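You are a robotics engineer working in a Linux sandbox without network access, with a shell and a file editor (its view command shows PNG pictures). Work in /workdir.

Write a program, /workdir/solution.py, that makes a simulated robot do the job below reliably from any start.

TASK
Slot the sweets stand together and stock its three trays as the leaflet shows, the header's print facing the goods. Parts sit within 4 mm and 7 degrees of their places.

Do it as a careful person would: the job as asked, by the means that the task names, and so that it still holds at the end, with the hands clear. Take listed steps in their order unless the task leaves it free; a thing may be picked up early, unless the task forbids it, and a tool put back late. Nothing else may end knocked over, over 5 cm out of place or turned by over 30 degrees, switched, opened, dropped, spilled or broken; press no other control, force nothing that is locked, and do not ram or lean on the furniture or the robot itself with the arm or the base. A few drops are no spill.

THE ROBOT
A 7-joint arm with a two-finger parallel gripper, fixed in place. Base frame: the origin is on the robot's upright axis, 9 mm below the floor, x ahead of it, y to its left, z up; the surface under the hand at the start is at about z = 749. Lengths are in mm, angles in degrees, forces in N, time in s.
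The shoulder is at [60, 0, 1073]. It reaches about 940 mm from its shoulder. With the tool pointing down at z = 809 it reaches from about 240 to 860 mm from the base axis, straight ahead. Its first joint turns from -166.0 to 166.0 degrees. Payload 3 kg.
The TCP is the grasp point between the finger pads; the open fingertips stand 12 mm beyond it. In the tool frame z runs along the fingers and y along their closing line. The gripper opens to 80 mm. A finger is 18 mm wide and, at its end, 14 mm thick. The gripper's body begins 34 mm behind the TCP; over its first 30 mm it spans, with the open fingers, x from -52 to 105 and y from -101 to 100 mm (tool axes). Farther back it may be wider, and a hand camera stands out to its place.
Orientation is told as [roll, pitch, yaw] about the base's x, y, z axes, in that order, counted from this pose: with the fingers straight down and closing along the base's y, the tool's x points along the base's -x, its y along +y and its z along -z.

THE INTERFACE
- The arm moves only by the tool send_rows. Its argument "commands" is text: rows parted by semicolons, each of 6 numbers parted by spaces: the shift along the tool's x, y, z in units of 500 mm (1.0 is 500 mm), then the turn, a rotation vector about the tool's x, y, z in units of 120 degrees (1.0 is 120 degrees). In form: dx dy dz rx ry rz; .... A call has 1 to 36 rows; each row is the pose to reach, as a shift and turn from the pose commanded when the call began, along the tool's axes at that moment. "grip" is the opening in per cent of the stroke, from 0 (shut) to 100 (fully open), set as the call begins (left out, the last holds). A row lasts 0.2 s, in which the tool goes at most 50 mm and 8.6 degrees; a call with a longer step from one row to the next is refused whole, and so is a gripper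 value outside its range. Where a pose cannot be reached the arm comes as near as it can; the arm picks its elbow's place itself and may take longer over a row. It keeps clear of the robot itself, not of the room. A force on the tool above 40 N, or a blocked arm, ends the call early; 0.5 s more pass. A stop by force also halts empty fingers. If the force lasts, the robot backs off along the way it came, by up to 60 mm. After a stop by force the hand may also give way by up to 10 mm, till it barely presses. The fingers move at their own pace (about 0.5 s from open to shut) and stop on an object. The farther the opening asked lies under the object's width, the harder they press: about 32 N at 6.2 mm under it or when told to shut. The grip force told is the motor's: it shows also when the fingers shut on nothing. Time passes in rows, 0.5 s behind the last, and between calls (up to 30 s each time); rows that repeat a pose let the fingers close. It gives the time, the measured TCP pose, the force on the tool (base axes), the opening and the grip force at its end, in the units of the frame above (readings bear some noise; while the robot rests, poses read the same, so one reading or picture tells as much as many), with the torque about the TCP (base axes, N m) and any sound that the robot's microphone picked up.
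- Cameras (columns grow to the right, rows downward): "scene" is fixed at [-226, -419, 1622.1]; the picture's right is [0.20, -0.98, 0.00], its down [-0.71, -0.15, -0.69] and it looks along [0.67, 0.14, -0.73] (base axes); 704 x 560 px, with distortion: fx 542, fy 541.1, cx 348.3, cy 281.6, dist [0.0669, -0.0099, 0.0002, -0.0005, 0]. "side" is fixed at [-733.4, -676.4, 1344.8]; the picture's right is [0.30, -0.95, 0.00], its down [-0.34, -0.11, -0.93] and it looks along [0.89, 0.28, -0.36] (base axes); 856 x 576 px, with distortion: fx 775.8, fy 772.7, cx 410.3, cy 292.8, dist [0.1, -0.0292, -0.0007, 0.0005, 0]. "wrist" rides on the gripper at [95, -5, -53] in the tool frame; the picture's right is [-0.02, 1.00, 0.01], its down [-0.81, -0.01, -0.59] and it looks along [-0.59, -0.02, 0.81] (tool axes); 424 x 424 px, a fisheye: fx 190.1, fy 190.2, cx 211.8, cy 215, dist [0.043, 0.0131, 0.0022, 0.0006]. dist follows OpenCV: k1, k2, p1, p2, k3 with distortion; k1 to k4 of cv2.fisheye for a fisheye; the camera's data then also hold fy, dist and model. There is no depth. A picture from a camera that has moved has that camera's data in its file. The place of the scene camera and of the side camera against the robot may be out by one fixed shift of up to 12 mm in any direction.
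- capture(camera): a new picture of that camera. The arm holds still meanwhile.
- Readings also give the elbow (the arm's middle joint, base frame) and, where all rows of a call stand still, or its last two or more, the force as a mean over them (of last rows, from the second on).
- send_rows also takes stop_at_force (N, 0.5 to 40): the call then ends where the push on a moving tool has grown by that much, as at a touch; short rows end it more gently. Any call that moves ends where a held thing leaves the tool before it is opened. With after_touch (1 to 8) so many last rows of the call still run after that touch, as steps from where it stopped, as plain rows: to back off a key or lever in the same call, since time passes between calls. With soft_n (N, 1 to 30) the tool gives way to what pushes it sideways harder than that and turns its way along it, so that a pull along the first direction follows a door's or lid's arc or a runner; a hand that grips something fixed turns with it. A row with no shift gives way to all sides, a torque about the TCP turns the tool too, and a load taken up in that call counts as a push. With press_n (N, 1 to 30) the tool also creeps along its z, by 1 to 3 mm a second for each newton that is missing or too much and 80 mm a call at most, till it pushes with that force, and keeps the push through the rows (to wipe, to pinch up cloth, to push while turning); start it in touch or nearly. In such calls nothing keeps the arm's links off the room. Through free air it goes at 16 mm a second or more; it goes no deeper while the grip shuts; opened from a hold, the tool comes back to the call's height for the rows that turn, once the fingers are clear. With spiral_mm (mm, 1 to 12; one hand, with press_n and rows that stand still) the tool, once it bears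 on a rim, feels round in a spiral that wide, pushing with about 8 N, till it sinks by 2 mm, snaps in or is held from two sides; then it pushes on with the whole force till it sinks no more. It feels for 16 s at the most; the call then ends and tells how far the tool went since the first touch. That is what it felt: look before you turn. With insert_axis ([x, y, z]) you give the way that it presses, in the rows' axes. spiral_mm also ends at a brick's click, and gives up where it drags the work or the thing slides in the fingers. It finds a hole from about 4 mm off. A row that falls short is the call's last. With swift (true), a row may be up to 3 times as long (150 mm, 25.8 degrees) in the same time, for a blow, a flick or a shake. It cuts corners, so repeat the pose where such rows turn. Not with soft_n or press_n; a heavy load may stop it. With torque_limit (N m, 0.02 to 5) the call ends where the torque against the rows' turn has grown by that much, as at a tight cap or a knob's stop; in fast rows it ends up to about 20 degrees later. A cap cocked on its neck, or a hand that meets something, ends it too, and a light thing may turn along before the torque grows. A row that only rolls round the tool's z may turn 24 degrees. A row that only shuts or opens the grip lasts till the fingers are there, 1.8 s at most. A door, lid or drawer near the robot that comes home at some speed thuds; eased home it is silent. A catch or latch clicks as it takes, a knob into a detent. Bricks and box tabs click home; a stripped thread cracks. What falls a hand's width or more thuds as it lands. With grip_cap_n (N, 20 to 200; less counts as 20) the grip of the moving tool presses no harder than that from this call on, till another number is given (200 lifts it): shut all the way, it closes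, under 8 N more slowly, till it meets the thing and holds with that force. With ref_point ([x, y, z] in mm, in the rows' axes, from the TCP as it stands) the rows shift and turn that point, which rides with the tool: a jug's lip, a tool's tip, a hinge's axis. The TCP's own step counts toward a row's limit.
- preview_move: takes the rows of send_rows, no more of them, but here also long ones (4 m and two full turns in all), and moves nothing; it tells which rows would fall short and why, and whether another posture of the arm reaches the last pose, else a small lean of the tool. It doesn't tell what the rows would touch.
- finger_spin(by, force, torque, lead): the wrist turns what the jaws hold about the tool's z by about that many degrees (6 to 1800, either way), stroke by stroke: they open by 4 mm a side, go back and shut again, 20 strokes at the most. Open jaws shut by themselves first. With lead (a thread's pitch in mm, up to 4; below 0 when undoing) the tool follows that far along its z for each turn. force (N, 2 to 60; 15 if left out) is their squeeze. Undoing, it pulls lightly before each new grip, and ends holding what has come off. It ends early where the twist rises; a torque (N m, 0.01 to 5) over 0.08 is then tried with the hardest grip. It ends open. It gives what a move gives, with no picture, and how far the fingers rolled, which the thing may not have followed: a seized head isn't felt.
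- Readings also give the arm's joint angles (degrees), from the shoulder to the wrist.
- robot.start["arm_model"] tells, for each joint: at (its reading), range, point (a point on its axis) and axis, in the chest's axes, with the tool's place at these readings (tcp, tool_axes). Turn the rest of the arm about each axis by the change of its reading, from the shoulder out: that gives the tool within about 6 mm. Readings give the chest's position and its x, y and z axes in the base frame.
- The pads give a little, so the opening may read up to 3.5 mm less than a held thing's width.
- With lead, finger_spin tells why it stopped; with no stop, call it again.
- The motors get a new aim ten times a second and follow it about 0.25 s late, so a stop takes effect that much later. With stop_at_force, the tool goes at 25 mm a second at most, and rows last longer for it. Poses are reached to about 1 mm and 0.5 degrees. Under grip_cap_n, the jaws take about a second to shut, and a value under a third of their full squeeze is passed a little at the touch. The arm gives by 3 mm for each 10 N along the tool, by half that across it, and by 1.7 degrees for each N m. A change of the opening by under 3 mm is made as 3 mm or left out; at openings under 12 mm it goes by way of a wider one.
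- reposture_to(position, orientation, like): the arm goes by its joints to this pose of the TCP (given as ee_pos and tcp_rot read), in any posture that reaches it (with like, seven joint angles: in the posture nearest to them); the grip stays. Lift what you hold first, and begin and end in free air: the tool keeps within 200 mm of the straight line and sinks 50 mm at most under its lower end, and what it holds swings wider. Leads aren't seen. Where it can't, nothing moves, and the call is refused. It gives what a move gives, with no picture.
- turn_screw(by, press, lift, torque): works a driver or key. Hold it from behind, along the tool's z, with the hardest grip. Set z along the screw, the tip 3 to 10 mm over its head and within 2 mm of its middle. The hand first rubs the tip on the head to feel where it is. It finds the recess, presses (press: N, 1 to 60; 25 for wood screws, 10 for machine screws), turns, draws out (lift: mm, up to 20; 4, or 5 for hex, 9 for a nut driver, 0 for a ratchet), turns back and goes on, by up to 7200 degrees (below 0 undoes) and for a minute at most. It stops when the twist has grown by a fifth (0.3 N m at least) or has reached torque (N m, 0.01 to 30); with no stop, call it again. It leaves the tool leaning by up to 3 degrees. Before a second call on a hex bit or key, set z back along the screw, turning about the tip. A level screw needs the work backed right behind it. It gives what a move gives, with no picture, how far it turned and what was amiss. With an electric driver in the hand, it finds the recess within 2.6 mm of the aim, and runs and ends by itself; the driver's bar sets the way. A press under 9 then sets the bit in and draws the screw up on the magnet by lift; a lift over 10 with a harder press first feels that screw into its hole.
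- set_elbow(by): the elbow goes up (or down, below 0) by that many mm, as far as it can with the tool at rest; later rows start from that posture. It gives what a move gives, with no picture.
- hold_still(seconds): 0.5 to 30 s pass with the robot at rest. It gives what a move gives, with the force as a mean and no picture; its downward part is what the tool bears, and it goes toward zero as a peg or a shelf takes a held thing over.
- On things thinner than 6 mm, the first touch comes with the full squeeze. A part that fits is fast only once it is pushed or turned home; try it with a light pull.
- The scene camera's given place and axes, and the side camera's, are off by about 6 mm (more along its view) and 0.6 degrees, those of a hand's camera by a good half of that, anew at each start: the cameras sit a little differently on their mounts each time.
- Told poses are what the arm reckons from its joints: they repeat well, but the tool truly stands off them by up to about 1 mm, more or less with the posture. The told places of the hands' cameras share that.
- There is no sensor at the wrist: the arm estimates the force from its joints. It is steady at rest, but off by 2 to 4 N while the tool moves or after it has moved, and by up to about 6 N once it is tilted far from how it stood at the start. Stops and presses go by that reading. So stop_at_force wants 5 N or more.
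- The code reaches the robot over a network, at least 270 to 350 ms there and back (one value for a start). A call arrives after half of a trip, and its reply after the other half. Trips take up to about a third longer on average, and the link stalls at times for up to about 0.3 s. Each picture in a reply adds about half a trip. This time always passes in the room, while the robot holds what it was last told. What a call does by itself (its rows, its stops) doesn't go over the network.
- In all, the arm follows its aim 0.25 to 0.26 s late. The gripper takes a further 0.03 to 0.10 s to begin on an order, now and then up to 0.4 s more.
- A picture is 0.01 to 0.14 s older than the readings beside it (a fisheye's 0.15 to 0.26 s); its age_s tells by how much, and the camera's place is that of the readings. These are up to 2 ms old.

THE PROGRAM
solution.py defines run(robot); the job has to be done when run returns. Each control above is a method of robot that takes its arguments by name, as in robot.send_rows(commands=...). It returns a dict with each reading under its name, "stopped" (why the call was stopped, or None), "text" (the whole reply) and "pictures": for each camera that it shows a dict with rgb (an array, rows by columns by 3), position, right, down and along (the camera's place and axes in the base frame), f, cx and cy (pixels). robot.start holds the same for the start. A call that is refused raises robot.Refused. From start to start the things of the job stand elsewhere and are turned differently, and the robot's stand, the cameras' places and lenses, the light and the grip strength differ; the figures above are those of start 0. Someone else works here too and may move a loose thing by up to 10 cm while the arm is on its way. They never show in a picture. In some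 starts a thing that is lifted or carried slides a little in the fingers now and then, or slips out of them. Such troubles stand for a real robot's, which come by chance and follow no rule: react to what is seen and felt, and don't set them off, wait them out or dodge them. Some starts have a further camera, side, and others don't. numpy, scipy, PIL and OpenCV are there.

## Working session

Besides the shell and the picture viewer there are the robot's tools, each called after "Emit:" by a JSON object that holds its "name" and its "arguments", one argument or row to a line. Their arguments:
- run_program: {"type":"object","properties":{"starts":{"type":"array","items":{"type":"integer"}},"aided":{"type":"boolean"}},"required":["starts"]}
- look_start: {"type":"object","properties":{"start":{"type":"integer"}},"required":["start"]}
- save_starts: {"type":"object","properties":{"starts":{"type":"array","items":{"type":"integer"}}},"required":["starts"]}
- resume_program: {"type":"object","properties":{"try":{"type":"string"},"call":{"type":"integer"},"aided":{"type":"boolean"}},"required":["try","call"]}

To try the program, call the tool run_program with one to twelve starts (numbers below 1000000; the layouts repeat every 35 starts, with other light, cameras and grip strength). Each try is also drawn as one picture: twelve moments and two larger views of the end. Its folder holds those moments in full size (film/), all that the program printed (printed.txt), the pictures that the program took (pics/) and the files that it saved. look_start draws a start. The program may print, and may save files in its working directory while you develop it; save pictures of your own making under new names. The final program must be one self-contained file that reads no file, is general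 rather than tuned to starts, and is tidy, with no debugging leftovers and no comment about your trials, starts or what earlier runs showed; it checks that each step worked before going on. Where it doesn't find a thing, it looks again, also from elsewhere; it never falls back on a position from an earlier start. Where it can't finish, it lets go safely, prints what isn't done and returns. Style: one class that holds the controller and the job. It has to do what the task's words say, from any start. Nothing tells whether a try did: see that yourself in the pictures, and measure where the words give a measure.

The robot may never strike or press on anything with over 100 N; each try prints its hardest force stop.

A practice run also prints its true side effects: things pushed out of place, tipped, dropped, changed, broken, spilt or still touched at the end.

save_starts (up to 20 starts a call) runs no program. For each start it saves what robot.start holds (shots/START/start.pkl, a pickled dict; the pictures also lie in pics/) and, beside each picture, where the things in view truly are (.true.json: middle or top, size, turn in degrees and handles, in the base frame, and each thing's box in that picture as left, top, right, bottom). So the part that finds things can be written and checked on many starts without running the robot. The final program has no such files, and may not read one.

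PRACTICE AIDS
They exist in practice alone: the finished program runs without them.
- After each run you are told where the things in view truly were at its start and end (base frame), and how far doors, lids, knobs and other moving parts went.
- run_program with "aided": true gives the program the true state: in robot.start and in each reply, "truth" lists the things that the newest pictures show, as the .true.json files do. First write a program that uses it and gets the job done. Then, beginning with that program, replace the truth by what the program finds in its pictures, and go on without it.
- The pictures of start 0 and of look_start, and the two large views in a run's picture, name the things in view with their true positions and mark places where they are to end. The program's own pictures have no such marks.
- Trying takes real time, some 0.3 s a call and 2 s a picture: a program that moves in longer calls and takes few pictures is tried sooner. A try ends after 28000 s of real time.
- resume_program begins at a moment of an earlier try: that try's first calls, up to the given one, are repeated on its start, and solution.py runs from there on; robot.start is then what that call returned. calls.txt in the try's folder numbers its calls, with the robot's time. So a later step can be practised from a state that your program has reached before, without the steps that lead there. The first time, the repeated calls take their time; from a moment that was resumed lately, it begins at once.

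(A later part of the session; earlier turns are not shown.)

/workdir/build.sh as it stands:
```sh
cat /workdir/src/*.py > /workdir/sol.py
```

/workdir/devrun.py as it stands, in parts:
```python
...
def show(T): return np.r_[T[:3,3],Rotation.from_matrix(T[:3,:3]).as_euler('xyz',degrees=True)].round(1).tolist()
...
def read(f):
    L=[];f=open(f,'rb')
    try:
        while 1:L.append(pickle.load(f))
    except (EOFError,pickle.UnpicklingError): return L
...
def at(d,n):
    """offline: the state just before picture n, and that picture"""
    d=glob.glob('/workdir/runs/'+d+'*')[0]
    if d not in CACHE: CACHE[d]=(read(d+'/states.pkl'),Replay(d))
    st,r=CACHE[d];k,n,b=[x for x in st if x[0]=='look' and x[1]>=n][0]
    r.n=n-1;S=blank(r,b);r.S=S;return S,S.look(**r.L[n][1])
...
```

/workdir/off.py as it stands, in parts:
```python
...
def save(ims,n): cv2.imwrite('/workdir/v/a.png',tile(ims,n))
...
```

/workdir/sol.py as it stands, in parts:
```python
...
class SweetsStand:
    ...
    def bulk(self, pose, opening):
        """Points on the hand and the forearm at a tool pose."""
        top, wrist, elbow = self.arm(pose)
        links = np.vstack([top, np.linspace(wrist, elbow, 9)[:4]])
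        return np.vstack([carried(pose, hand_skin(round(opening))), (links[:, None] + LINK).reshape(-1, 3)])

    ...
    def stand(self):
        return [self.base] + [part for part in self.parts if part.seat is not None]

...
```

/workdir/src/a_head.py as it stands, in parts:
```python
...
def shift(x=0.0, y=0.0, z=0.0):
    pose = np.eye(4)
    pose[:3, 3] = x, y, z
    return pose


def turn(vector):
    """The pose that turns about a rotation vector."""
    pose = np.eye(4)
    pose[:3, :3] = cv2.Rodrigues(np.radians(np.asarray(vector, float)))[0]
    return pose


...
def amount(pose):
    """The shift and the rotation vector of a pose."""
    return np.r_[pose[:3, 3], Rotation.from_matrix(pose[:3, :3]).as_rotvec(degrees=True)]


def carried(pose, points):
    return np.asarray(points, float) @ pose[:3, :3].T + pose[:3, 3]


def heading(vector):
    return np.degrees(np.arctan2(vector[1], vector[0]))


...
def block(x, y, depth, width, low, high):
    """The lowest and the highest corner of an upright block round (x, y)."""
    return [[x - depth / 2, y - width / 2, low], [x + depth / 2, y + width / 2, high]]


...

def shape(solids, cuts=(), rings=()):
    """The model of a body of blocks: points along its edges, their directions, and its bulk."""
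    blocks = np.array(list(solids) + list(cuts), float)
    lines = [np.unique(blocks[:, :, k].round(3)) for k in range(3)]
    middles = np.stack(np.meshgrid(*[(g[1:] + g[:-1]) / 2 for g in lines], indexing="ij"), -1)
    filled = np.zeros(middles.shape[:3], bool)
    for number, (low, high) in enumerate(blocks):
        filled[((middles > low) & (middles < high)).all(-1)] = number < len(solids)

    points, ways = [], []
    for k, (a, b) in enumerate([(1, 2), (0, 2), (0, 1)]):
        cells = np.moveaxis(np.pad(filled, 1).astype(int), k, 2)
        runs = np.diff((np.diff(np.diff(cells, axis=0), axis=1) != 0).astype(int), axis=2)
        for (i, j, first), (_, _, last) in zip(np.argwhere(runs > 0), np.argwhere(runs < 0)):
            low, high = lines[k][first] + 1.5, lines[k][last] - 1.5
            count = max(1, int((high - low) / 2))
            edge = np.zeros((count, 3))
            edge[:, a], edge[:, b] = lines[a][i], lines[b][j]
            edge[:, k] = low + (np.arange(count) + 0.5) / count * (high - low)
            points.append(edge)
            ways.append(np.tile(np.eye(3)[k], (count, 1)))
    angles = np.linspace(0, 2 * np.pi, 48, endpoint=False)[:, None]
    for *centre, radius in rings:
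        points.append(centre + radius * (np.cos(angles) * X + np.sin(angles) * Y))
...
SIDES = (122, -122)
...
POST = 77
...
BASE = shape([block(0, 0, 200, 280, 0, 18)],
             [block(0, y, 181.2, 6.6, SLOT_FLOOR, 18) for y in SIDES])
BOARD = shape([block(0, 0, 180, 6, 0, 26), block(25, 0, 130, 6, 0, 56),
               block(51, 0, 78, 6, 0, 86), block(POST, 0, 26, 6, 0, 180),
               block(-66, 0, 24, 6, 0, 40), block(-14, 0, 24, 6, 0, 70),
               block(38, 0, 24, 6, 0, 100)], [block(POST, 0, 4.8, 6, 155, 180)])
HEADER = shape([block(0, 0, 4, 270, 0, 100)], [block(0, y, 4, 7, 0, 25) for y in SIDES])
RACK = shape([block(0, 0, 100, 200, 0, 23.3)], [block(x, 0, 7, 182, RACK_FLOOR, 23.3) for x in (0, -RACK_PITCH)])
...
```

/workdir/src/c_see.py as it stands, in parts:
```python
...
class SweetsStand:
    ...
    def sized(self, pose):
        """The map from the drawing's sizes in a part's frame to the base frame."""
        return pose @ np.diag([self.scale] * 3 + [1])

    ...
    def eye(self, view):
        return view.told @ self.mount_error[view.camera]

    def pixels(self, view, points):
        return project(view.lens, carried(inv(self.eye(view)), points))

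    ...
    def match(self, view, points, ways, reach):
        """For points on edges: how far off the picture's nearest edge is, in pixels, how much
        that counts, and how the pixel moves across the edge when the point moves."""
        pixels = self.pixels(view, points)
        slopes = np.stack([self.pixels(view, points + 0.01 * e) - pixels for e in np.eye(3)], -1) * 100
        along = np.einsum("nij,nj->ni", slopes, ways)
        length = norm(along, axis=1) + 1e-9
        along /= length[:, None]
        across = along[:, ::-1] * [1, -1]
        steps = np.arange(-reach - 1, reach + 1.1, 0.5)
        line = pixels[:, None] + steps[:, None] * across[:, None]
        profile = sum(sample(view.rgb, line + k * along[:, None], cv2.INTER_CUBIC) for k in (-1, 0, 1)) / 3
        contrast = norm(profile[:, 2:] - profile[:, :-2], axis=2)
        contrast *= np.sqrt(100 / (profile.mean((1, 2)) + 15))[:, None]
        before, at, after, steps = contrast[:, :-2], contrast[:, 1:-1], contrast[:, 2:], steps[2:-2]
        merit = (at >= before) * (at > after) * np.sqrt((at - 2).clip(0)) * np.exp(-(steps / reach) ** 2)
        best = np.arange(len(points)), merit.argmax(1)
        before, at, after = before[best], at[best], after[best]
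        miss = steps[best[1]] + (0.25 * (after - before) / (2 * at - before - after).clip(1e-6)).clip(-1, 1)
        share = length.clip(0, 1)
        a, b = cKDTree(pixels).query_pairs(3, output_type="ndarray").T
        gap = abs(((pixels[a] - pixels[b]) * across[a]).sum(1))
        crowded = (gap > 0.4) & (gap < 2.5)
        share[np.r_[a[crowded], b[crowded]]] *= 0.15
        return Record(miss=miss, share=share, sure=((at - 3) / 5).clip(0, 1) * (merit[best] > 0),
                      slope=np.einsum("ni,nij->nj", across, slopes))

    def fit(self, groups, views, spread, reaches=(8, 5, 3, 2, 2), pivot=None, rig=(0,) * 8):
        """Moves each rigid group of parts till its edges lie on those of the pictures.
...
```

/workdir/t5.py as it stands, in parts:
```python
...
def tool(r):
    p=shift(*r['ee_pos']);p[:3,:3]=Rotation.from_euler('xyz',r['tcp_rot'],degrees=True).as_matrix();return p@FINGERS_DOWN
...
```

```bash
cd /workdir
python - <<'E'
import re
p='/workdir/src/a_head.py';s=open(p).read()
s=s.replace('''def shape(solids, cuts=(), rings=()):
    """The model of a body of blocks: points along its edges, their directions, and its bulk."""''','''def shape(solids, cuts=(), rings=(), least=1):
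    """The model of a body of blocks: points along its edges (at least so many on each), their
    directions, and its bulk."""''')
s=s.replace("count = max(1, int((high - low) / 2))","count = max(least, int((high - low) / 2))")
s=s.replace("[block(POST, 0, 4.8, 6, 155, 180)])","[block(POST, 0, 4.8, 6, 155, 180)], least=8)")
s=s.replace("[block(0, y, 4, 7, 0, 25) for y in SIDES])","[block(0, y, 4, 7, 0, 25) for y in SIDES], least=16)")
open(p,'w').write(s)
p='/workdir/src/c_see.py';s=open(p).read()
s=s.replace("crowded = (gap > 0.4) & (gap < 2.5)","crowded = (gap > 0.4) & (gap < 2.5) & (abs((across[a] * across[b]).sum(1)) > 0.7)")
open(p,'w').write(s)
E
sh build.sh; cat > t9.py <<'E'
from off import *
for d,n in [('009_start3',45),('009_start4',44),('009_start5',45),('009_start1',52),('009_start1',69),('009_start1',109),('009_start1',112)]:
    S,v=at(d,n);p=S.held;frame=shift(*S.tool[:3,3])@turn((heading(S.tool[:3,1])-90)*Z);P=S.tool@S.grip;o=[]
    for a in (0,-1.5,1.5,-3,3,-5,5):
        p.pose=frame@turn(a*Y)@inv(frame)@P
        q0=S.fit([[p]],[v],(0.3,0.25,0.05,0.1,0.2,0.1),(3,2,2),frame)[0]
        p.pose=frame@turn(a*Y)@inv(frame)@P
        q=S.fit([[p]],[v],(0.3,0.25,0.1,0.1,2,0.1),(5,3,2,2),frame)[0]
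        o.append('%.1f:%.2f/%.2f>%.1f'%(a,q0,q,amount(inv(frame)@p.pose@inv(P)@frame)[4]))
    print(d,n,p.name,*o)
for n in (106,109,115,124,133,142,145,149,159,162,168,177):
    S,v=at('009_start1',n);B=[p for p in S.stand() if p.shape is BOARD]
    S.fit([[S.base]],[v],(3,3,.3,.1,.1,1),(5,3,2,2));b0=S.base.pose
    for p in B:p.pose=S.base.pose@p.seat
    q=S.fit([[p] for p in B],[v],(.5,.3,.3,1.5,.05,.15),(6,4,3,2,2))
    print(v.n,show(b0),[(round(p.seat[1,3]),round(x,2),amount(inv(S.base.pose@p.seat)@p.pose).round(1)[:4].tolist()) for p,x in zip(B,q)],carried(inv(b0),S.eye(v)[:3,3]).round())
E
python t9.py | sed 's/np.float64//g'
```

```text
   fit <module> [45] side board q0.84 [0.3, 0.4, -0.1, 0.0, -0.1, -0.0]
   fit <module> [45] side board q0.84 [0.3, 0.4, -0.2, 0.0, -0.1, -0.0]
   fit <module> [45] side board q0.72 [-1.2, 0.4, 0.5, 0.0, 0.3, -0.0]
   fit <module> [45] side board q0.84 [-4.1, 0.4, 1.9, 0.0, 1.4, -0.0]
   fit <module> [45] side board q0.78 [1.5, 0.4, -0.5, 0.0, -0.4, -0.0]
   fit <module> [45] side board q0.84 [4.8, 0.4, -2.1, 0.0, -1.6, -0.0]
   fit <module> [45] side board q0.75 [0.2, 0.3, -0.1, 0.0, -0.0, 0.0]
   fit <module> [45] side board q0.75 [0.3, 0.3, -0.1, 0.0, -0.1, 0.0]
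   fit <module> [45] side board q0.68 [-1.2, 0.4, 0.2, 0.0, 0.2, -0.0]
   fit <module> [45] side board q0.75 [5.2, 0.4, -2.1, 0.0, -1.7, -0.0]
   fit <module> [45] side board q0.75 [0.1, 0.3, 0.0, 0.0, 0.0, 0.0]
   fit <module> [45] side board q0.76 [-0.4, 0.3, 0.3, 0.0, 0.2, 0.0]
   fit <module> [45] side board q0.65 [1.1, 0.4, -0.4, 0.0, -0.3, -0.0]
   fit <module> [45] side board q0.66 [1.9, 0.4, -1.0, 0.0, -0.7, -0.0]
009_start3 45 side board 0.0:0.84/0.84>-0.1 -1.5:0.72/0.84>-0.1 1.5:0.78/0.84>-0.1 -3.0:0.75/0.75>-3.1 3.0:0.68/0.75>1.3 -5.0:0.75/0.76>-4.8 5.0:0.65/0.66>4.3
   fit <module> [44] side board q0.84 [-0.3, -0.1, 0.0, 0.0, 0.1, -0.0]
   fit <module> [44] side board q0.84 [-0.4, -0.1, 0.1, 0.0, 0.2, -0.0]
   fit <module> [44] side board q0.74 [-0.4, -0.1, 0.1, 0.0, 0.3, -0.0]
   fit <module> [44] side board q0.85 [-2.6, -0.1, 0.7, 0.0, 1.4, -0.0]
   fit <module> [44] side board q0.77 [0.3, -0.1, -0.1, 0.0, -0.2, -0.0]
   fit <module> [44] side board q0.84 [2.0, -0.1, -0.6, 0.0, -1.3, 0.0]
   fit <module> [44] side board q0.66 [0.3, -0.2, 0.1, -0.0, 0.2, 0.0]
   fit <module> [44] side board q0.85 [-5.0, -0.1, 1.5, 0.0, 2.8, -0.0]
   fit <module> [44] side board q0.60 [0.8, -0.0, -0.1, 0.0, -0.2, -0.0]
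   fit <module> [44] side board q0.84 [4.4, -0.1, -1.3, 0.0, -2.8, 0.0]
   fit <module> [44] side board q0.49 [-0.4, -0.3, 0.1, -0.0, 0.1, 0.1]
   fit <module> [44] side board q0.84 [-8.3, -0.1, 2.8, 0.0, 5.1, -0.0]
   fit <module> [44] side board q0.45 [0.1, 0.2, -0.1, 0.1, -0.1, -0.1]
   fit <module> [44] side board q0.83 [7.9, -0.1, -2.0, 0.0, -4.9, 0.0]
009_start4 44 side board 0.0:0.84/0.84>0.2 -1.5:0.74/0.85>-0.1 1.5:0.77/0.84>0.2 -3.0:0.66/0.85>-0.2 3.0:0.60/0.84>0.2 -5.0:0.49/0.84>0.1 5.0:0.45/0.83>0.1
   fit <module> [45] side board q0.88 [0.8, 0.0, -0.2, -0.1, -0.2, -0.1]
   fit <module> [45] side board q0.87 [0.9, 0.0, -0.3, -0.1, -0.2, -0.1]
   fit <module> [45] side board q0.82 [-2.1, -0.0, 0.7, -0.1, 0.5, -0.0]
   fit <module> [45] side board q0.87 [-3.4, 0.0, 1.7, -0.1, 1.3, -0.1]
   fit <module> [45] side board q0.79 [2.4, 0.1, -0.7, -0.1, -0.6, -0.1]
   fit <module> [45] side board q0.88 [5.2, 0.0, -2.1, -0.1, -1.7, -0.1]
   fit <module> [45] side board q0.74 [0.6, -0.1, -0.1, -0.1, -0.1, -0.0]
   fit <module> [45] side board q0.75 [2.4, -0.1, -0.9, -0.1, -0.8, -0.0]
   fit <module> [45] side board q0.67 [0.0, 0.1, -0.1, -0.1, -0.1, -0.1]
   fit <module> [45] side board q0.71 [3.6, 0.1, -1.5, -0.1, -1.2, -0.1]
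   fit <module> [45] side board q0.72 [-0.4, -0.1, 0.2, -0.1, 0.1, -0.0]
   fit <module> [45] side board q0.73 [-2.1, -0.1, 1.0, -0.1, 0.8, -0.0]
   fit <module> [45] side board q0.60 [0.1, 0.1, -0.0, -0.1, -0.0, -0.1]
   fit <module> [45] side board q0.66 [2.9, 0.1, -1.4, -0.1, -1.1, -0.1]
009_start5 45 side board 0.0:0.88/0.87>-0.2 -1.5:0.82/0.87>-0.2 1.5:0.79/0.88>-0.2 -3.0:0.74/0.75>-3.8 3.0:0.67/0.71>1.8 -5.0:0.72/0.73>-4.2 5.0:0.60/0.66>3.9
   fit <module> [52] side board q0.91 [-0.5, 0.2, 0.1, -0.0, 0.0, -0.1]
   fit <module> [52] side board q0.91 [-0.5, 0.2, 0.1, -0.0, 0.1, -0.1]
   fit <module> [52] side board q0.77 [-1.5, 0.2, 0.5, -0.0, 0.4, -0.1]
   fit <module> [52] side board q0.90 [-4.8, 0.2, 2.0, -0.0, 1.6, -0.1]
   fit <module> [52] side board q0.86 [1.4, 0.2, -0.5, -0.0, -0.4, -0.1]
   fit <module> [52] side board q0.91 [3.8, 0.2, -1.8, -0.0, -1.4, -0.1]
   fit <module> [52] side board q0.78 [-1.2, 0.1, 0.4, -0.0, 0.3, -0.1]
   fit <module> [52] side board q0.76 [-1.8, 0.1, 0.8, -0.0, 0.7, -0.1]
   fit <module> [52] side board q0.76 [-0.5, 0.2, 0.1, -0.0, 0.1, -0.1]
   fit <module> [52] side board q0.81 [3.2, 0.2, -1.4, -0.0, -1.1, -0.1]
   fit <module> [52] side board q0.73 [0.1, 0.1, -0.0, 0.0, -0.0, -0.0]
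   fit <module> [52] side board q0.74 [-3.0, 0.1, 1.4, -0.0, 1.1, -0.0]
   fit <module> [52] side board q0.72 [-0.1, 0.2, 0.1, -0.0, 0.0, -0.1]
   fit <module> [52] side board q0.74 [-0.1, 0.2, 0.2, -0.0, 0.1, -0.1]
009_start1 52 side board 0.0:0.91/0.91>0.1 -1.5:0.77/0.90>0.1 1.5:0.86/0.91>0.1 -3.0:0.78/0.76>-2.3 3.0:0.76/0.81>1.9 -5.0:0.73/0.74>-3.9 5.0:0.72/0.74>5.1
   fit <module> [69] side board q0.85 [0.9, 0.2, -0.1, -0.0, -0.2, -0.1]
   fit <module> [69] side board q0.86 [1.2, 0.2, -0.1, -0.0, -0.4, -0.1]
   fit <module> [69] side board q0.82 [0.1, 0.2, 0.0, 0.0, -0.0, -0.1]
   fit <module> [69] side board q0.85 [-1.0, 0.2, 0.5, -0.0, 1.0, -0.1]
   fit <module> [69] side board q0.69 [0.1, 0.2, -0.0, -0.0, -0.0, -0.1]
   fit <module> [69] side board q0.86 [3.5, 0.2, -0.7, 0.0, -1.9, -0.1]
   fit <module> [69] side board q0.75 [-0.5, 0.1, 0.2, 0.0, 0.3, -0.0]
   fit <module> [69] side board q0.82 [-2.7, 0.2, 1.0, 0.0, 2.0, -0.1]
   fit <module> [69] side board q0.74 [0.1, 0.2, 0.0, -0.0, 0.0, -0.1]
   fit <module> [69] side board q0.70 [1.3, 0.2, -0.4, -0.0, -1.0, -0.1]
   fit <module> [69] side board q0.67 [-0.2, 0.1, 0.1, 0.0, 0.1, -0.0]
   fit <module> [69] side board q0.84 [-6.0, 0.2, 2.3, -0.0, 4.4, -0.1]
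   fit <module> [69] side board q0.69 [-0.4, 0.2, -0.1, 0.0, -0.2, -0.1]
   fit <module> [69] side board q0.74 [3.2, 0.2, -0.8, 0.0, -2.1, -0.0]
009_start1 69 side board 0.0:0.85/0.86>-0.4 -1.5:0.82/0.85>-0.5 1.5:0.69/0.86>-0.4 -3.0:0.75/0.82>-1.0 3.0:0.74/0.70>2.0 -5.0:0.67/0.84>-0.6 5.0:0.69/0.74>2.9
   fit <module> [109] black tray q0.92 [-0.2, -0.0, 0.1, -0.1, 0.0, -0.1]
   fit <module> [109] black tray q0.92 [-0.2, -0.1, 0.2, -0.0, 0.0, -0.1]
   fit <module> [109] black tray q0.82 [-0.2, -0.2, 0.1, -1.3, -0.0, 0.0]
   fit <module> [109] black tray q0.92 [-0.2, -0.4, 0.2, -1.5, 0.0, -0.1]
   fit <module> [109] black tray q0.94 [-0.2, 0.2, 0.0, 1.2, 0.0, -0.1]
   fit <module> [109] black tray q0.92 [-0.2, 0.3, 0.2, 1.5, 0.0, -0.1]
   fit <module> [109] black tray q0.22 [-0.5, -0.1, -0.0, -0.1, 0.0, 0.0]
   fit <module> [109] black tray q0.92 [-0.2, -0.8, 0.2, -3.0, 0.0, -0.1]
   fit <module> [109] black tray q0.23 [0.1, -0.3, -0.0, 0.5, -0.0, 0.1]
   fit <module> [109] black tray q0.92 [-0.2, 0.7, 0.2, 3.0, 0.0, -0.1]
   fit <module> [109] black tray q0.13 [-0.1, -0.1, 0.0, -0.1, 0.0, 0.0]
   fit <module> [109] black tray q0.92 [-0.2, -1.3, 0.2, -5.0, 0.0, -0.1]
   fit <module> [109] black tray q0.12 [-0.1, 0.1, 0.0, 0.1, -0.0, -0.0]
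   fit <module> [109] black tray q0.14 [-0.6, 0.4, 0.1, 1.0, 0.0, -0.1]
009_start1 109 black tray 0.0:0.92/0.92>0.0 -1.5:0.82/0.92>0.0 1.5:0.94/0.92>0.0 -3.0:0.22/0.92>0.0 3.0:0.23/0.92>0.0 -5.0:0.13/0.92>0.0 5.0:0.12/0.14>4.0
   fit <module> [112] black tray q0.93 [-0.2, 0.1, 0.1, 0.8, -0.0, -0.1]
   fit <module> [112] black tray q0.92 [-0.2, 0.2, 0.2, 0.9, 0.0, -0.1]
   fit <module> [112] black tray q0.90 [-0.2, -0.1, 0.1, -0.6, -0.0, -0.1]
   fit <module> [112] black tray q0.92 [-0.2, -0.2, 0.2, -0.6, -0.0, -0.1]
   fit <module> [112] black tray q0.43 [-0.0, 0.0, -0.0, 1.2, -0.0, 0.1]
   fit <module> [112] black tray q0.92 [-0.2, 0.5, 0.2, 2.4, 0.0, -0.1]
   fit <module> [112] black tray q0.76 [-0.1, -0.2, 0.1, -1.6, -0.0, 0.1]
   fit <module> [112] black tray q0.91 [-0.2, -0.6, 0.2, -2.1, -0.0, -0.1]
   fit <module> [112] black tray q0.13 [-0.2, -0.2, -0.0, 0.3, -0.0, 0.0]
   fit <module> [112] black tray q0.92 [-0.2, 0.9, 0.2, 3.9, 0.0, -0.1]
   fit <module> [112] black tray q0.19 [-0.3, -0.2, 0.0, -0.2, 0.0, 0.0]
   fit <module> [112] black tray q0.92 [-0.2, -1.1, 0.2, -4.1, -0.0, -0.1]
   fit <module> [112] black tray q0.10 [0.1, -0.0, 0.0, -0.2, -0.0, 0.0]
   fit <module> [112] black tray q0.11 [-0.0, 0.0, 0.0, 0.1, -0.0, -0.0]
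009_start1 112 black tray 0.0:0.93/0.92>-0.9 -1.5:0.90/0.92>-0.9 1.5:0.43/0.92>-0.9 -3.0:0.76/0.91>-0.9 3.0:0.13/0.92>-0.9 -5.0:0.19/0.92>-0.9 5.0:0.10/0.11>4.9
   fit <module> [106] base q0.97 [-1.0, -0.1, 0.1, -0.0, -0.0, -0.2]
   fit <module> [106] side board q0.14 [0.0, 0.0, 0.0, -0.2, -0.0, 0.0]; side board q0.88 [-0.7, -0.0, 0.1, -0.8, -0.0, -0.0]
106 [602.0, 175.8, 742.5, 0.2, -0.1, -2.1] [(116, (0.14), [0.0, 0.0, 0.0, -0.2]), (-116, (0.88), [-0.7, -0.0, 0.1, -0.8])] [-15. -82. 168.]
   fit <module> [109] base q0.98 [0.1, -0.1, 0.0, -0.0, -0.0, 0.0]
   fit <module> [109] side board q0.16 [-0.0, -0.0, 0.0, -0.3, -0.0, 0.0]; side board q0.49 [-1.0, 0.0, 0.2, 0.0, -0.0, -0.0]
109 [602.7, 175.6, 741.9, 0.2, -0.0, -2.0] [(116, (0.16), [-0.0, -0.0, 0.0, -0.3]), (-116, (0.49), [-1.0, 0.0, 0.2, 0.0])] [-16. -83. 136.]
   fit <module> [115] base q0.98 [0.3, 0.0, 0.0, 0.0, -0.0, -0.0]
   fit <module> [115] side board q0.00 [-0.0, -0.0, -0.0, -0.0, -0.0, 0.0]; side board q0.52 [-1.0, 0.1, 0.2, -0.1, -0.0, -0.1]
115 [603.5, 175.4, 741.6, 0.3, 0.1, -1.9] [(116, (0.0), [-0.0, -0.0, -0.0, -0.0]), (-116, (0.52), [-1.0, 0.1, 0.2, -0.1])] [-16. -82. 139.]
   fit <module> [124] base q0.98 [0.3, -0.1, 0.0, -0.0, -0.0, 0.1]
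   fit <module> [124] side board q0.00 [-0.0, -0.0, -0.0, 0.0, -0.0, 0.0]; side board q0.51 [-1.0, -0.1, 0.2, -0.2, 0.0, -0.0]
124 [603.9, 175.3, 741.8, 0.3, 0.2, -1.7] [(116, (0.0), [-0.0, -0.0, -0.0, 0.0]), (-116, (0.51), [-1.0, -0.1, 0.2, -0.2])] [-17. -82. 136.]
   fit <module> [133] base q0.98 [0.2, -0.1, 0.0, -0.0, -0.0, 0.1]
   fit <module> [133] side board q0.00 [0.0, 0.0, 0.0, 0.0, -0.0, -0.0]; side board q0.33 [-0.9, -0.1, 0.2, -0.1, 0.0, 0.0]
133 [604.5, 175.1, 741.8, 0.4, 0.2, -1.6] [(116, (0.0), [0.0, 0.0, 0.0, 0.0]), (-116, (0.33), [-0.9, -0.1, 0.2, -0.1])] [-17. -82. 136.]
   fit <module> [142] base q0.98 [0.0, 0.2, -0.0, -0.0, -0.0, 0.1]
   fit <module> [142] side board q0.00 [0.0, -0.0, -0.0, -0.0, -0.0, 0.0]; side board q0.51 [-0.7, -0.0, 0.1, -0.2, 0.0, -0.0]
142 [605.3, 175.1, 742.0, 0.3, 0.2, -1.2] [(116, (0.0), [0.0, -0.0, -0.0, -0.0]), (-116, (0.51), [-0.7, -0.0, 0.1, -0.2])] [-17. -82. 135.]
   fit <module> [145] base q0.97 [0.2, 0.1, 0.0, -0.0, -0.0, -0.0]
   fit <module> [145] side board q0.00 [0.0, -0.0, 0.0, 0.0, 0.0, -0.0]; side board q0.38 [-1.0, 0.0, 0.2, -0.1, -0.0, -0.1]
145 [605.7, 175.1, 741.8, 0.3, 0.2, -1.3] [(116, (0.0), [0.0, -0.0, 0.0, 0.0]), (-116, (0.38), [-1.0, 0.0, 0.2, -0.1])] [-16. -84. 138.]
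   fit <module> [149] base q0.95 [1.5, 0.4, 0.0, -0.0, -0.0, 0.3]
   fit <module> [149] side board q0.61 [-0.0, 0.0, 0.0, -0.7, -0.0, 0.0]; side board q0.92 [-0.7, -0.1, 0.2, 0.0, 0.0, -0.0]
149 [606.9, 175.4, 742.1, 0.3, 0.1, -1.0] [(116, (0.61), [-0.0, 0.0, 0.0, -0.7]), (-116, (0.92), [-0.7, -0.1, 0.2, 0.0])] [-17. -82. 163.]
   fit <module> [159] base q0.61 [0.0, 1.2, -0.0, 0.0, -0.0, -0.2]
   fit <module> [159] side board q0.24 [0.0, -0.0, -0.0, 0.4, 0.0, -0.0]; side board q0.71 [-0.2, -0.0, 0.0, 0.1, -0.0, -0.0]
159 [607.2, 176.0, 741.8, 0.4, 0.2, -1.1] [(116, (0.24), [0.0, -0.0, -0.0, 0.4]), (-116, (0.71), [-0.2, -0.0, 0.0, 0.1])] [ 32. -83. 256.]
   fit <module> [162] base q0.00 [0.0, 0.0, -0.0, -0.0, -0.0, 0.0]
   fit <module> [162] side board q0.64 [-0.6, 0.1, 0.0, -2.3, -0.0, 0.0]; side board q0.50 [-1.0, 0.1, 0.1, -0.3, -0.0, -0.0]
162 [607.4, 174.7, 741.9, 0.4, 0.2, -1.0] [(116, (0.64), [-0.6, 0.1, 0.0, -2.3]), (-116, (0.5), [-1.0, 0.1, 0.1, -0.3])] [ 32. -84. 164.]
   fit <module> [168] base q0.00 [-0.0, -0.0, 0.0, -0.0, 0.0, 0.0]
   fit <module> [168] side board q0.75 [-0.3, 0.0, 0.0, -1.4, -0.0, 0.0]; side board q0.57 [-0.5, 0.3, 0.3, -0.2, -0.0, -0.1]
168 [607.2, 174.7, 742.4, 0.4, -0.1, -1.0] [(116, (0.75), [-0.3, 0.0, 0.0, -1.4]), (-116, (0.57), [-0.5, 0.3, 0.3, -0.2])] [ 33. -85. 163.]
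   fit <module> [177] base q0.00 [-0.0, 0.0, 0.0, -0.0, 0.0, 0.0]
   fit <module> [177] side board q0.73 [-0.6, 0.1, 0.0, -2.4, -0.0, 0.0]; side board q0.39 [-0.9, 0.3, -0.0, -0.3, -0.0, -0.1]
177 [607.7, 174.6, 742.6, 0.5, -0.2, -1.2] [(116, (0.73), [-0.6, 0.1, 0.0, -2.4]), (-116, (0.39), [-0.9, 0.3, -0.0, -0.3])] [ 32. -85. 161.]
```

Emit:
{"name": "run_program", "arguments": {
  "starts": [1,3,4,5],
  "aided": true
}}

```text
start 1: the program ran to its end; ended at 393 s after 167 calls; force stops 0; side effects: st side1 is still touched; picture: runs/012_start1/film.png
truly, at the start (base frame, mm): side board middle [712.0, 428.0, 833.0], turned 34.0 degrees; side board middle [739.0, 447.0, 833.0], turned 34.0 degrees; white stand tray middle [400.0, 507.0, 753.0], turned -71.0 degrees; mint gum pack middle [763.0, 104.0, 772.0], turned -37.0 degrees; mint gum pack middle [560.0, -359.0, 772.0], turned 134.0 degrees; lemon drop pack middle [752.0, -6.0, 772.0], turned -13.0 degrees; cherry drop pack middle [575.0, -28.0, 772.0], turned -1.0 degrees; cherry drop pack middle [726.0, -388.0, 772.0], turned 67.0 degrees; black stand tray middle [325.0, 454.0, 753.0], turned -77.0 degrees; hazelnut tube middle [511.0, -171.0, 779.0], turned 53.0 degrees; peanut tube middle [748.0, -292.0, 779.0], turned 61.0 degrees; raisin tube middle [494.0, -77.0, 779.0], turned -138.0 degrees; peanut tube middle [569.0, -81.0, 779.0], turned -7.0 degrees; hazelnut tube middle [658.0, -234.0, 779.0], turned -48.0 degrees; brown stand tray middle [521.0, 505.0, 753.0], turned -92.0 degrees; rose delight pack middle [660.0, -65.0, 779.0], turned -136.0 degrees
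truly, at the end (base frame, mm): side board middle [667.0, 57.0, 834.0], turned -93.0 degrees; side board middle [665.0, 289.0, 858.0], turned -94.0 degrees; white stand tray middle [400.0, 507.0, 753.0], turned -71.0 degrees; mint gum pack middle [428.0, 240.0, 772.0], turned -90.0 degrees; mint gum pack middle [560.0, -359.0, 772.0], turned 134.0 degrees; lemon drop pack middle [752.0, -6.0, 772.0], turned -13.0 degrees; cherry drop pack middle [575.0, -28.0, 772.0], turned -1.0 degrees; cherry drop pack middle [726.0, -388.0, 772.0], turned 67.0 degrees; black stand tray middle [325.0, 454.0, 753.0], turned -77.0 degrees; hazelnut tube middle [511.0, -171.0, 779.0], turned 53.0 degrees; peanut tube middle [748.0, -292.0, 779.0], turned 61.0 degrees; raisin tube middle [494.0, -77.0, 779.0], turned -138.0 degrees; peanut tube middle [569.0, -81.0, 779.0], turned -7.0 degrees; hazelnut tube middle [658.0, -234.0, 779.0], turned -48.0 degrees; brown stand tray middle [521.0, 505.0, 753.0], turned -92.0 degrees; rose delight pack middle [660.0, -65.0, 779.0], turned -136.0 degrees

start 3: the program ran to its end; ended at 352 s after 143 calls; force stops 0; side effects: none; picture: runs/012_start3/film.png
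truly, at the start (base frame, mm): side board middle [673.0, -102.0, 827.0], turned -36.0 degrees; side board middle [701.0, -122.0, 827.0], turned -36.0 degrees; white stand tray middle [547.0, 31.0, 744.0], turned -117.0 degrees; mint gum pack middle [79.0, -543.0, 763.0], turned 128.0 degrees; mint gum pack middle [21.0, -620.0, 763.0], turned 11.0 degrees; lemon drop pack middle [253.0, -392.0, 763.0], turned 46.0 degrees; cherry drop pack middle [94.0, -446.0, 763.0], turned -38.0 degrees; cherry drop pack middle [97.0, -390.0, 763.0], turned -30.0 degrees; black stand tray middle [411.0, -25.0, 744.0], turned 49.0 degrees; hazelnut tube middle [203.0, -505.0, 771.0], turned 74.0 degrees; peanut tube middle [213.0, -317.0, 771.0], turned 169.0 degrees; raisin tube middle [217.0, -255.0, 771.0], turned -133.0 degrees; peanut tube middle [233.0, -606.0, 771.0], turned -154.0 degrees; hazelnut tube middle [151.0, -283.0, 771.0], turned -60.0 degrees; brown stand tray middle [636.0, -16.0, 744.0], turned -126.0 degrees; rose delight pack middle [141.0, -657.0, 770.0], turned -28.0 degrees
truly, at the end (base frame, mm): side board middle [672.0, -102.0, 827.0], turned -36.0 degrees; side board middle [493.0, -179.0, 826.0], turned 52.0 degrees; white stand tray middle [547.0, 31.0, 744.0], turned -117.0 degrees; mint gum pack middle [79.0, -543.0, 763.0], turned 128.0 degrees; mint gum pack middle [21.0, -620.0, 763.0], turned 11.0 degrees; lemon drop pack middle [350.0, -570.0, 763.0], turned 90.0 degrees; cherry drop pack middle [94.0, -446.0, 763.0], turned -38.0 degrees; cherry drop pack middle [97.0, -390.0, 763.0], turned -30.0 degrees; black stand tray middle [411.0, -25.0, 744.0], turned 49.0 degrees; hazelnut tube middle [203.0, -505.0, 771.0], turned 74.0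 degrees; peanut tube middle [213.0, -317.0, 771.0], turned 169.0 degrees; raisin tube middle [217.0, -255.0, 771.0], turned -133.0 degrees; peanut tube middle [233.0, -606.0, 771.0], turned -154.0 degrees; hazelnut tube middle [151.0, -283.0, 771.0], turned -60.0 degrees; brown stand tray middle [681.0, 73.0, 744.0], turned -126.0 degrees; rose delight pack middle [141.0, -657.0, 770.0], turned -28.0 degrees

start 4: the program ran to its end; ended at 275 s after 133 calls; force stops 0; side effects: st side0 is still touched; picture: runs/012_start4/film.png
truly, at the start (base frame, mm): side board middle [172.0, 747.0, 841.0], turned 39.0 degrees; side board middle [199.0, 769.0, 841.0], turned 39.0 degrees; white stand tray middle [69.0, 642.0, 757.0], turned -42.0 degrees; mint gum pack middle [641.0, 468.0, 776.0], turned -127.0 degrees; mint gum pack middle [369.0, 145.0, 776.0], turned -47.0 degrees; lemon drop pack middle [739.0, 251.0, 776.0], turned 76.0 degrees; cherry drop pack middle [613.0, -27.0, 776.0], turned -87.0 degrees; cherry drop pack middle [568.0, 182.0, 776.0], turned -40.0 degrees; black stand tray middle [47.0, 557.0, 757.0], turned -46.0 degrees; hazelnut tube middle [191.0, 421.0, 784.0], turned -11.0 degrees; peanut tube middle [428.0, 147.0, 784.0], turned 109.0 degrees; raisin tube middle [625.0, 262.0, 784.0], turned -79.0 degrees; peanut tube middle [645.0, 109.0, 784.0], turned -127.0 degrees; hazelnut tube middle [778.0, 152.0, 784.0], turned 139.0 degrees; brown stand tray middle [115.0, 708.0, 757.0], turned -46.0 degrees; rose delight pack middle [485.0, 299.0, 783.0], turned 148.0 degrees
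truly, at the end (base frame, mm): side board middle [443.0, 377.0, 851.0], turned -84.0 degrees; side board middle [199.0, 769.0, 841.0], turned 39.0 degrees; white stand tray middle [69.0, 642.0, 757.0], turned -42.0 degrees; mint gum pack middle [641.0, 468.0, 776.0], turned -127.0 degrees; mint gum pack middle [369.0, 145.0, 776.0], turned -47.0 degrees; lemon drop pack middle [739.0, 251.0, 776.0], turned 76.0 degrees; cherry drop pack middle [613.0, -27.0, 776.0], turned -87.0 degrees; cherry drop pack middle [568.0, 182.0, 776.0], turned -40.0 degrees; black stand tray middle [47.0, 557.0, 757.0], turned -46.0 degrees; hazelnut tube middle [191.0, 421.0, 784.0], turned -11.0 degrees; peanut tube middle [428.0, 147.0, 784.0], turned 109.0 degrees; raisin tube middle [625.0, 262.0, 784.0], turned -79.0 degrees; peanut tube middle [645.0, 109.0, 784.0], turned -127.0 degrees; hazelnut tube middle [778.0, 152.0, 784.0], turned 139.0 degrees; brown stand tray middle [115.0, 708.0, 757.0], turned -46.0 degrees; rose delight pack middle [485.0, 299.0, 783.0], turned 148.0 degrees

start 5: the program ran to its end; ended at 223 s after 105 calls; force stops 0; side effects: st side0 is still touched; picture: runs/012_start5/film.png
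truly, at the start (base frame, mm): side board middle [651.0, 311.0, 828.0], turned -18.0 degrees; side board middle [683.0, 301.0, 828.0], turned -18.0 degrees; white stand tray middle [601.0, 341.0, 747.0], turned 72.0 degrees; mint gum pack middle [339.0, 142.0, 765.0], turned -129.0 degrees; mint gum pack middle [325.0, -333.0, 765.0], turned 64.0 degrees; lemon drop pack middle [385.0, -353.0, 765.0], turned -102.0 degrees; cherry drop pack middle [316.0, 59.0, 765.0], turned 17.0 degrees; cherry drop pack middle [246.0, -307.0, 765.0], turned 39.0 degrees; black stand tray middle [393.0, 344.0, 747.0], turned 70.0 degrees; hazelnut tube middle [301.0, -268.0, 773.0], turned 106.0 degrees; peanut tube middle [598.0, -250.0, 773.0], turned -41.0 degrees; raisin tube middle [529.0, -275.0, 773.0], turned -55.0 degrees; peanut tube middle [565.0, -309.0, 773.0], turned -115.0 degrees; hazelnut tube middle [299.0, 4.0, 773.0], turned 113.0 degrees; brown stand tray middle [484.0, 350.0, 747.0], turned 71.0 degrees; rose delight pack middle [243.0, -431.0, 773.0], turned -56.0 degrees
truly, at the end (base frame, mm): side board middle [481.0, 160.0, 837.0], turned 91.0 degrees; side board middle [683.0, 301.0, 828.0], turned -18.0 degrees; white stand tray middle [601.0, 341.0, 747.0], turned 72.0 degrees; mint gum pack middle [339.0, 142.0, 765.0], turned -129.0 degrees; mint gum pack middle [325.0, -333.0, 765.0], turned 64.0 degrees; lemon drop pack middle [385.0, -353.0, 765.0], turned -102.0 degrees; cherry drop pack middle [316.0, 59.0, 765.0], turned 17.0 degrees; cherry drop pack middle [246.0, -307.0, 765.0], turned 39.0 degrees; black stand tray middle [393.0, 344.0, 747.0], turned 70.0 degrees; hazelnut tube middle [301.0, -268.0, 773.0], turned 106.0 degrees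; peanut tube middle [598.0, -250.0, 773.0], turned -41.0 degrees; raisin tube middle [529.0, -275.0, 773.0], turned -55.0 degrees; peanut tube middle [565.0, -309.0, 773.0], turned -115.0 degrees; hazelnut tube middle [299.0, 4.0, 773.0], turned 113.0 degrees; brown stand tray middle [484.0, 350.0, 747.0], turned 71.0 degrees; rose delight pack middle [243.0, -431.0, 773.0], turned -56.0 degrees
```

```bash
cd /workdir; for s in 4 5 3; do echo "--- $s"; cut -c1-140 runs/012_start$s/out.txt | head -34; done; cat > t9.py <<'E'
from off import *
L=read('runs/012_start5/log.pkl')
for n in range(43,54):
    m,k,o=L[n]
    if m!='capture': print(n,o['ee_pos'],o['tcp_rot'],o['ft_force'],o['ft_torque'],[(t['centre'],t['tilt'],t['foot_top_z']) for t in o['truth'] if 'board' in t['name']][:1])
E
python t9.py
```

```text
--- 4
   print -0.5641823 0.07685709
== surveyed @27 t=87 cpu=31
== side board @27 t=87 cpu=31
   plan side board cost 16.6 open 12/10 rise 0.0 [26.9, 0.0, 94.6, 0.0, -26.0, 0.0] [774.0, 83.0, -227.0, 19.0, -18.0, 46.0]
   width 5.6 6.0 34.5
   SLID 37 [1.9, -0.0, 5.5, 0.0, -1.3, -0.1]
   gate [90  0  0] [0. 0.] lag 0.1 [-0.3 -0.7 -4.6] [-1.8, -1.9, 1.6]
   gate [-90   0   0] [0. 0.] lag 1.1 [-0.8  0.  -3.3] [-0.2, -2.8, 1.5]
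   off [ 3.3  1.6  3.2  0.1 -0.   0.1] [5.7, -2.8, 11.7]
   fit fit_stand [49, 51] base q0.75 [-1.1, 1.1, -0.3, 0.0, 0.0, -0.2]
   sits side board [0.67 0.74 0.56 0.87] [-1.2 -0.2  5.6] [1.9 3.7]
SETBACK the side board does not sit right
FOUND True []
== side board @57 t=157 cpu=34
   plan side board cost 11.8 open 18/10 rise 0.0 [76.7, 0.0, 171.2, 0.0, 0.0, 0.0] [578.0, 41.0, -151.0, 4.0, 2.0, -33.0]
   width 6.0 6.0 34.9
   SLID 65 [0.3, -0.1, 0.1, 0.1, -2.2, -0.1]
   fit fit_stand [65] base q0.77 [10.7, 4.6, 0.0, 0.0, 0.0, -1.5]
   gate [90  0  0] [0. 0.] lag 0.7 [ 0.4 -0.2 -3.9] [-1.2, -1.4, 1.2]
   gate [-90   0   0] [0. 0.] lag 2.0 [-1.3 -0.8 -2.8] [-2.1, -1.2, 3.0]
   fit fit_stand [73] base q0.99 [1.6, -0.1, 0.1, 0.0, 0.0, 0.2]
   gate [-90   0   0] [0. 0.] lag 3.8 [-1.4 -0.6 -0.4] [-1.0, -0.6, 2.9]
   gate [-90   0   0] [-0.7  0.7] lag 3.2 [-1.6  0.1 -1.2] [-0.4, -0.6, 3.2]
   gate [-90   0   0] [ 0.1 -1.4] lag 3.1 [-1.3 -0.2 -1.1] [-0.3, -0.5, 1.4]
   gate [-90   0   0] [1.1 1.4] lag 3.7 [-0.6  0.  -0.6] [-1.1, -0.9, 3.7]
   gate [-90   0   0] [-2.  -0.3] lag 4.0 [-2.8 -0.3 -0.4] [0.5, -0.2, 2.2]
   gate [-90   0   0] [ 1.9 -1.2] lag 4.8 [ 0.8 -0.7  0.7] [-1.3, -2.4, 3.7]
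   fit fit_stand [91] base q0.99 [2.2, -0.7, -0.2, 0.0, 0.0, 0.3]
   gate [-90   0   0] [-0.6  2.4] lag 3.6 [-1.3  0.5 -0.8] [-0.2, -0.8, 3.8]
   gate [-90   0   0] [-1.2 -2.3] lag 3.6 [-1.8 -0.8 -0.9] [-1.5, -0.8, 2.8]
   gate [-90   0   0] [2.7 1. ] lag 4.6 [ 1.  -0.7 -0.3] [-2.1, -2.1, 1.7]
   fit fit_stand [100] base q0.99 [2.7, -0.4, -0.1, 0.0, 0.0, 0.0]
   gate [-90   0   0] [-2.8  1.1] lag 3.9 [-2.8 -0.3 -0.2] [1.0, -1.0, 3.4]
   gate [-90   0   0] [ 1.3 -2.9] lag 4.8 [-0.5 -0.9 -0.2] [-1.9, -0.1, 3.9]
--- 5
   print -0.64772666 0.0
== surveyed @28 t=91 cpu=30
== side board @28 t=91 cpu=31
   plan side board cost 12.9 open 12/10 rise 0.0 [74.3, 0.0, 165.9, 0.0, 0.0, 0.0] [723.0, 32.0, -165.0, -0.0, 0.0, 40.0]
   width 5.9 5.8 25.9
   SLID 37 [0.7, 0.2, -0.9, 0.0, -0.5, 0.1]
   gate [90  0  0] [0. 0.] lag 0.7 [-1.  -0.4 -4.2] [-0.5, -1.6, 1.7]
   gate [-90   0   0] [0. 0.] lag 2.0 [-0.7 -0.4 -2. ] [-0.3, -0.5, 4.3]
   fit fit_stand [45] base q0.93 [5.1, 0.4, 0.4, 0.0, 0.0, 0.5]
   gate [-90   0   0] [0. 0.] lag 4.8 [-0.6  0.   0. ] [-1.6, -0.6, 3.8]
   fit fit_stand [48] base q0.94 [7.3, -0.7, 0.3, 0.0, 0.0, 0.0]
   gate [-90   0   0] [-0.7  0.7] lag 4.6 [-0.4  0.4 -0.1] [-1.5, -1.3, 3.5]
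   fit fit_stand [51] base q0.98 [7.0, 0.4, -0.2, 0.0, 0.0, -0.2]
   gate [-90   0   0] [ 0.1 -1.4] lag 3.9 [-1.  -0.7 -0.2] [-0.9, 0.4, 3.5]
   fit fit_stand [54] base q0.69 [3.1, -1.0, -0.0, 0.0, 0.0, 0.1]
   gate [-90   0   0] [1.1 1.4] lag 4.5 [ 0.1 -0.1 -0.3] [-1.4, -0.9, 3.3]
   fit fit_stand [57] base q0.65 [1.2, -0.2, 0.1, 0.0, 0.0, -0.0]
   gate [-90   0   0] [-2.  -0.3] lag 4.7 [-2.7  1.3 -0. ] [-1.0, -0.8, -1.0]
   fit fit_stand [60] base q0.71 [2.3, 0.4, -0.2, 0.0, 0.0, -0.1]
   gate [-90   0   0] [ 1.9 -1.2] lag 4.0 [ 0.8 -1.3 -0.2] [-2.0, -1.4, 4.5]
   fit fit_stand [63] base q0.63 [0.5, -1.5, 0.2, 0.0, 0.0, 0.2]
   gate [-90   0   0] [-0.6  2.4] lag 4.6 [-3.1  2.   0.2] [-2.2, -0.4, 3.7]
   fit fit_stand [66] base q0.65 [1.9, 1.5, -0.1, 0.0, 0.0, -0.2]
   gate [-90   0   0] [-1.2 -2.3] lag 4.5 [-2.7 -0.8 -0.1] [-2.7, -0.6, 3.3]
   fit fit_stand [69] base q0.67 [2.0, -0.9, -0.1, 0.0, 0.0, 0.3]
   gate [-90   0   0] [2.7 1. ] lag 3.9 [ 1.5  0.5 -0.1] [0.5, -0.9, -1.4]
   fit fit_stand [72] base q0.63 [-1.6, -0.8, -0.1, 0.0, 0.0, -0.4]
   gate [-90   0   0] [-2.8  1.1] lag 8.2 [-2.7  0.4  3.7] [-0.8, -0.5, -3.6]
   SLID 75 [-0.5, 0.0, 0.7, 0.0, -1.9, -0.1]
   fit fit_stand [75] base q0.67 [2.4, 0.5, -0.1, 0.0, 0.0, 0.1]
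   gate [-90   0   0] [ 1.3 -2.9] lag 3.1 [ 0.6 -1.2 -1.3] [-0.5, -0.8, -1.9]
   fit fit_stand [78] base q0.64 [0.1, -1.1, 0.1, 0.0, 0.0, 0.3]
   gate [-90   0   0] [1.  3.2] lag 4.5 [-1.6  1.1  0. ] [-3.0, 0.3, 4.0]
   fit fit_stand [81] base q0.63 [0.8, 0.6, 0.1, 0.0, 0.0, -0.3]
--- 3
   print -0.4596472 0.0
== surveyed @28 t=92 cpu=31
   plan lemon pack cost 4.4 open 18/10 rise 0.0 [0.0, 0.0, 51.3, 0.0, 0.0, 180.0] [437.0, -64.0, -288.0, -0.0, 0.0, 20.0]
   width 38.9 39.6 19.4
ASIDE lemon pack True
== side board @38 t=120 cpu=33
   plan side board cost 13.0 open 11/10 rise 0.0 [76.1, 0.0, 170.1, 0.0, 0.0, 0.0] [688.0, -5.0, -165.0, -0.0, 0.0, 59.0]
   width 5.7 5.9 37.7
   SLID 46 [0.9, 0.3, -1.2, -0.0, -0.5, 0.0]
   gate [90  0  0] [0. 0.] lag 1.1 [ 0.3  0.2 -3.5] [-1.4, -2.2, 2.3]
   gate [-90   0   0] [0. 0.] lag 0.7 [-0.5  0.3 -3.4] [0.0, -1.3, 2.8]
   off [ 2.2  0.1  1.  -0.3  0.4 -0.4] [-0.6, -1.9, 1.9]
   fit fit_stand [57, 59] base q0.75 [-4.9, -0.2, -0.1, 0.0, 0.0, -0.4]
   sits side board [0.65 0.78 0.7  0.97] [-1.6 -0.1  6.5] [1.4 3.6]
SETBACK the side board does not sit right
FOUND True []
== side board @65 t=181 cpu=37
   plan side board cost 9.2 open 18/10 rise 0.0 [26.7, 0.0, 91.0, 0.0, -26.0, 0.0] [453.0, -22.0, -240.0, 5.0, 22.0, 163.0]
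   width 5.5 5.9 38.3
   gate [90  0  0] [0. 0.] lag 0.5 [-1.4  0.2 -4.2] [0.2, -1.7, 2.5]
   gate [-90   0   0] [0. 0.] lag 2.2 [-0.2 -0.9 -1.9] [-2.1, 0.2, 5.4]
   fit fit_stand [82] base q0.95 [4.0, -0.5, 0.2, 0.0, 0.0, 0.6]
   gate [-90   0   0] [0. 0.] lag 2.3 [-1.1 -0.3 -1.9] [-2.6, -1.4, 2.2]
   fit fit_stand [85] base q0.96 [4.7, -0.6, -0.0, 0.0, 0.0, 0.1]
   gate [-90   0   0] [-0.7  0.7] lag 2.5 [-1.2 -0.3 -2.5] [-1.3, -2.1, 5.3]
   fit fit_stand [88] base q0.95 [2.1, -1.1, -0.0, 0.0, 0.0, -0.1]
   gate [-90   0   0] [ 0.1 -1.4] lag 1.3 [-0.3 -0.5 -3.7] [1.0, -2.2, 3.8]
   off [ 1.8 -2.4  3.6  0.1 -0.3 -0.1] [-4.4, 1.1, 14.8]
   fit fit_stand [95, 97] base q0.88 [-0.3, -2.0, -0.4, 0.0, 0.0, -0.6]
   sits side board [0.72 0.94 0.67 0.92] [-1.9 -0.1  6.4] [1.1 3.9]
SETBACK the side board does not sit right
FOUND True []
== side board @103 t=260 cpu=42
   plan side board cost 9.3 open 18/10 rise 0.0 [26.7, 0.0, 91.0, 0.0, -26.0, 0.0] [445.0, -22.0, -240.0, 6.0, 21.0, 162.0]
43 [440.1, 153.4, 908.2] [0.6, 3.4, -178.9] [-0.3, -0.5, 4.3] [0.26, -0.26, 0.38] [([520.0, 154.0, 835.0], 4, [742.0, 928.0])]
44 [439.9, 153.5, 912.3] [0.6, 2.5, -179.0] [-0.6, -0.9, -4.9] [0.17, 0.13, 0.26] [([519.0, 154.0, 837.0], 4, [746.0, 929.0])]
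46 [433.2, 153.9, 910.1] [0.7, 2.9, -179.0] [-1.6, -0.6, 3.8] [0.21, 0.09, 0.23] [([513.0, 155.0, 836.0], 4, [743.0, 928.0])]
47 [432.7, 153.8, 913.6] [0.7, 2.5, -179.0] [0.9, -0.6, -4.8] [0.23, 0.26, 0.23] [([512.0, 154.0, 839.0], 4, [747.0, 931.0])]
49 [425.6, 154.2, 910.3] [0.7, 3.0, -179.0] [-1.5, -1.3, 3.5] [0.22, 0.06, 0.28] [([505.0, 154.0, 836.0], 4, [744.0, 928.0])]
50 [426.0, 153.7, 914.3] [0.7, 2.9, -179.2] [0.5, -0.3, -3.7] [0.05, 0.12, 0.25] [([505.0, 154.0, 840.0], 4, [748.0, 932.0])]
52 [419.3, 154.6, 909.4] [0.7, 3.3, -179.1] [-0.9, 0.4, 3.5] [-0.1, 0.05, 0.08] [([499.0, 155.0, 836.0], 4, [743.0, 928.0])]
53 [419.4, 154.5, 913.4] [0.7, 2.7, -179.1] [0.8, -0.4, -4.5] [-0.11, 0.26, 0.09] [([499.0, 155.0, 839.0], 3, [747.0, 930.0])]
```

```bash
cd /workdir; cat > t9.py <<'E'
from off import *
ims=[]
for d,n in [('012_start3',59),('012_start3',61),('012_start3',65),('012_start4',51),('012_start4',53),('012_start4',57)]:
    S,v=at(d,n);S2,_=at(d,69 if '3' in d[4:] else 60);b=[p for p in S2.parts if p.shape is BOARD and norm((p.pose-S2.base.pose)[:3,3])<150][0]
    for x in (-90,90):
        c=S.pixels(v,carried(S.sized(b.pose),[[x,0,10]]))[0].astype(int).clip(25,399)
        im=cv2.resize(np.asarray(v.lens['rgb'])[c[1]-25:c[1]+25,c[0]-25:c[0]+25,::-1],None,fx=6,fy=6,interpolation=cv2.INTER_CUBIC);cv2.putText(im,'%d %d'%(v.n,x),(0,15),0,.5,(0,255,255));ims.append(im)
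save(ims,6)
E
python t9.py
```

```text
(no output)
```

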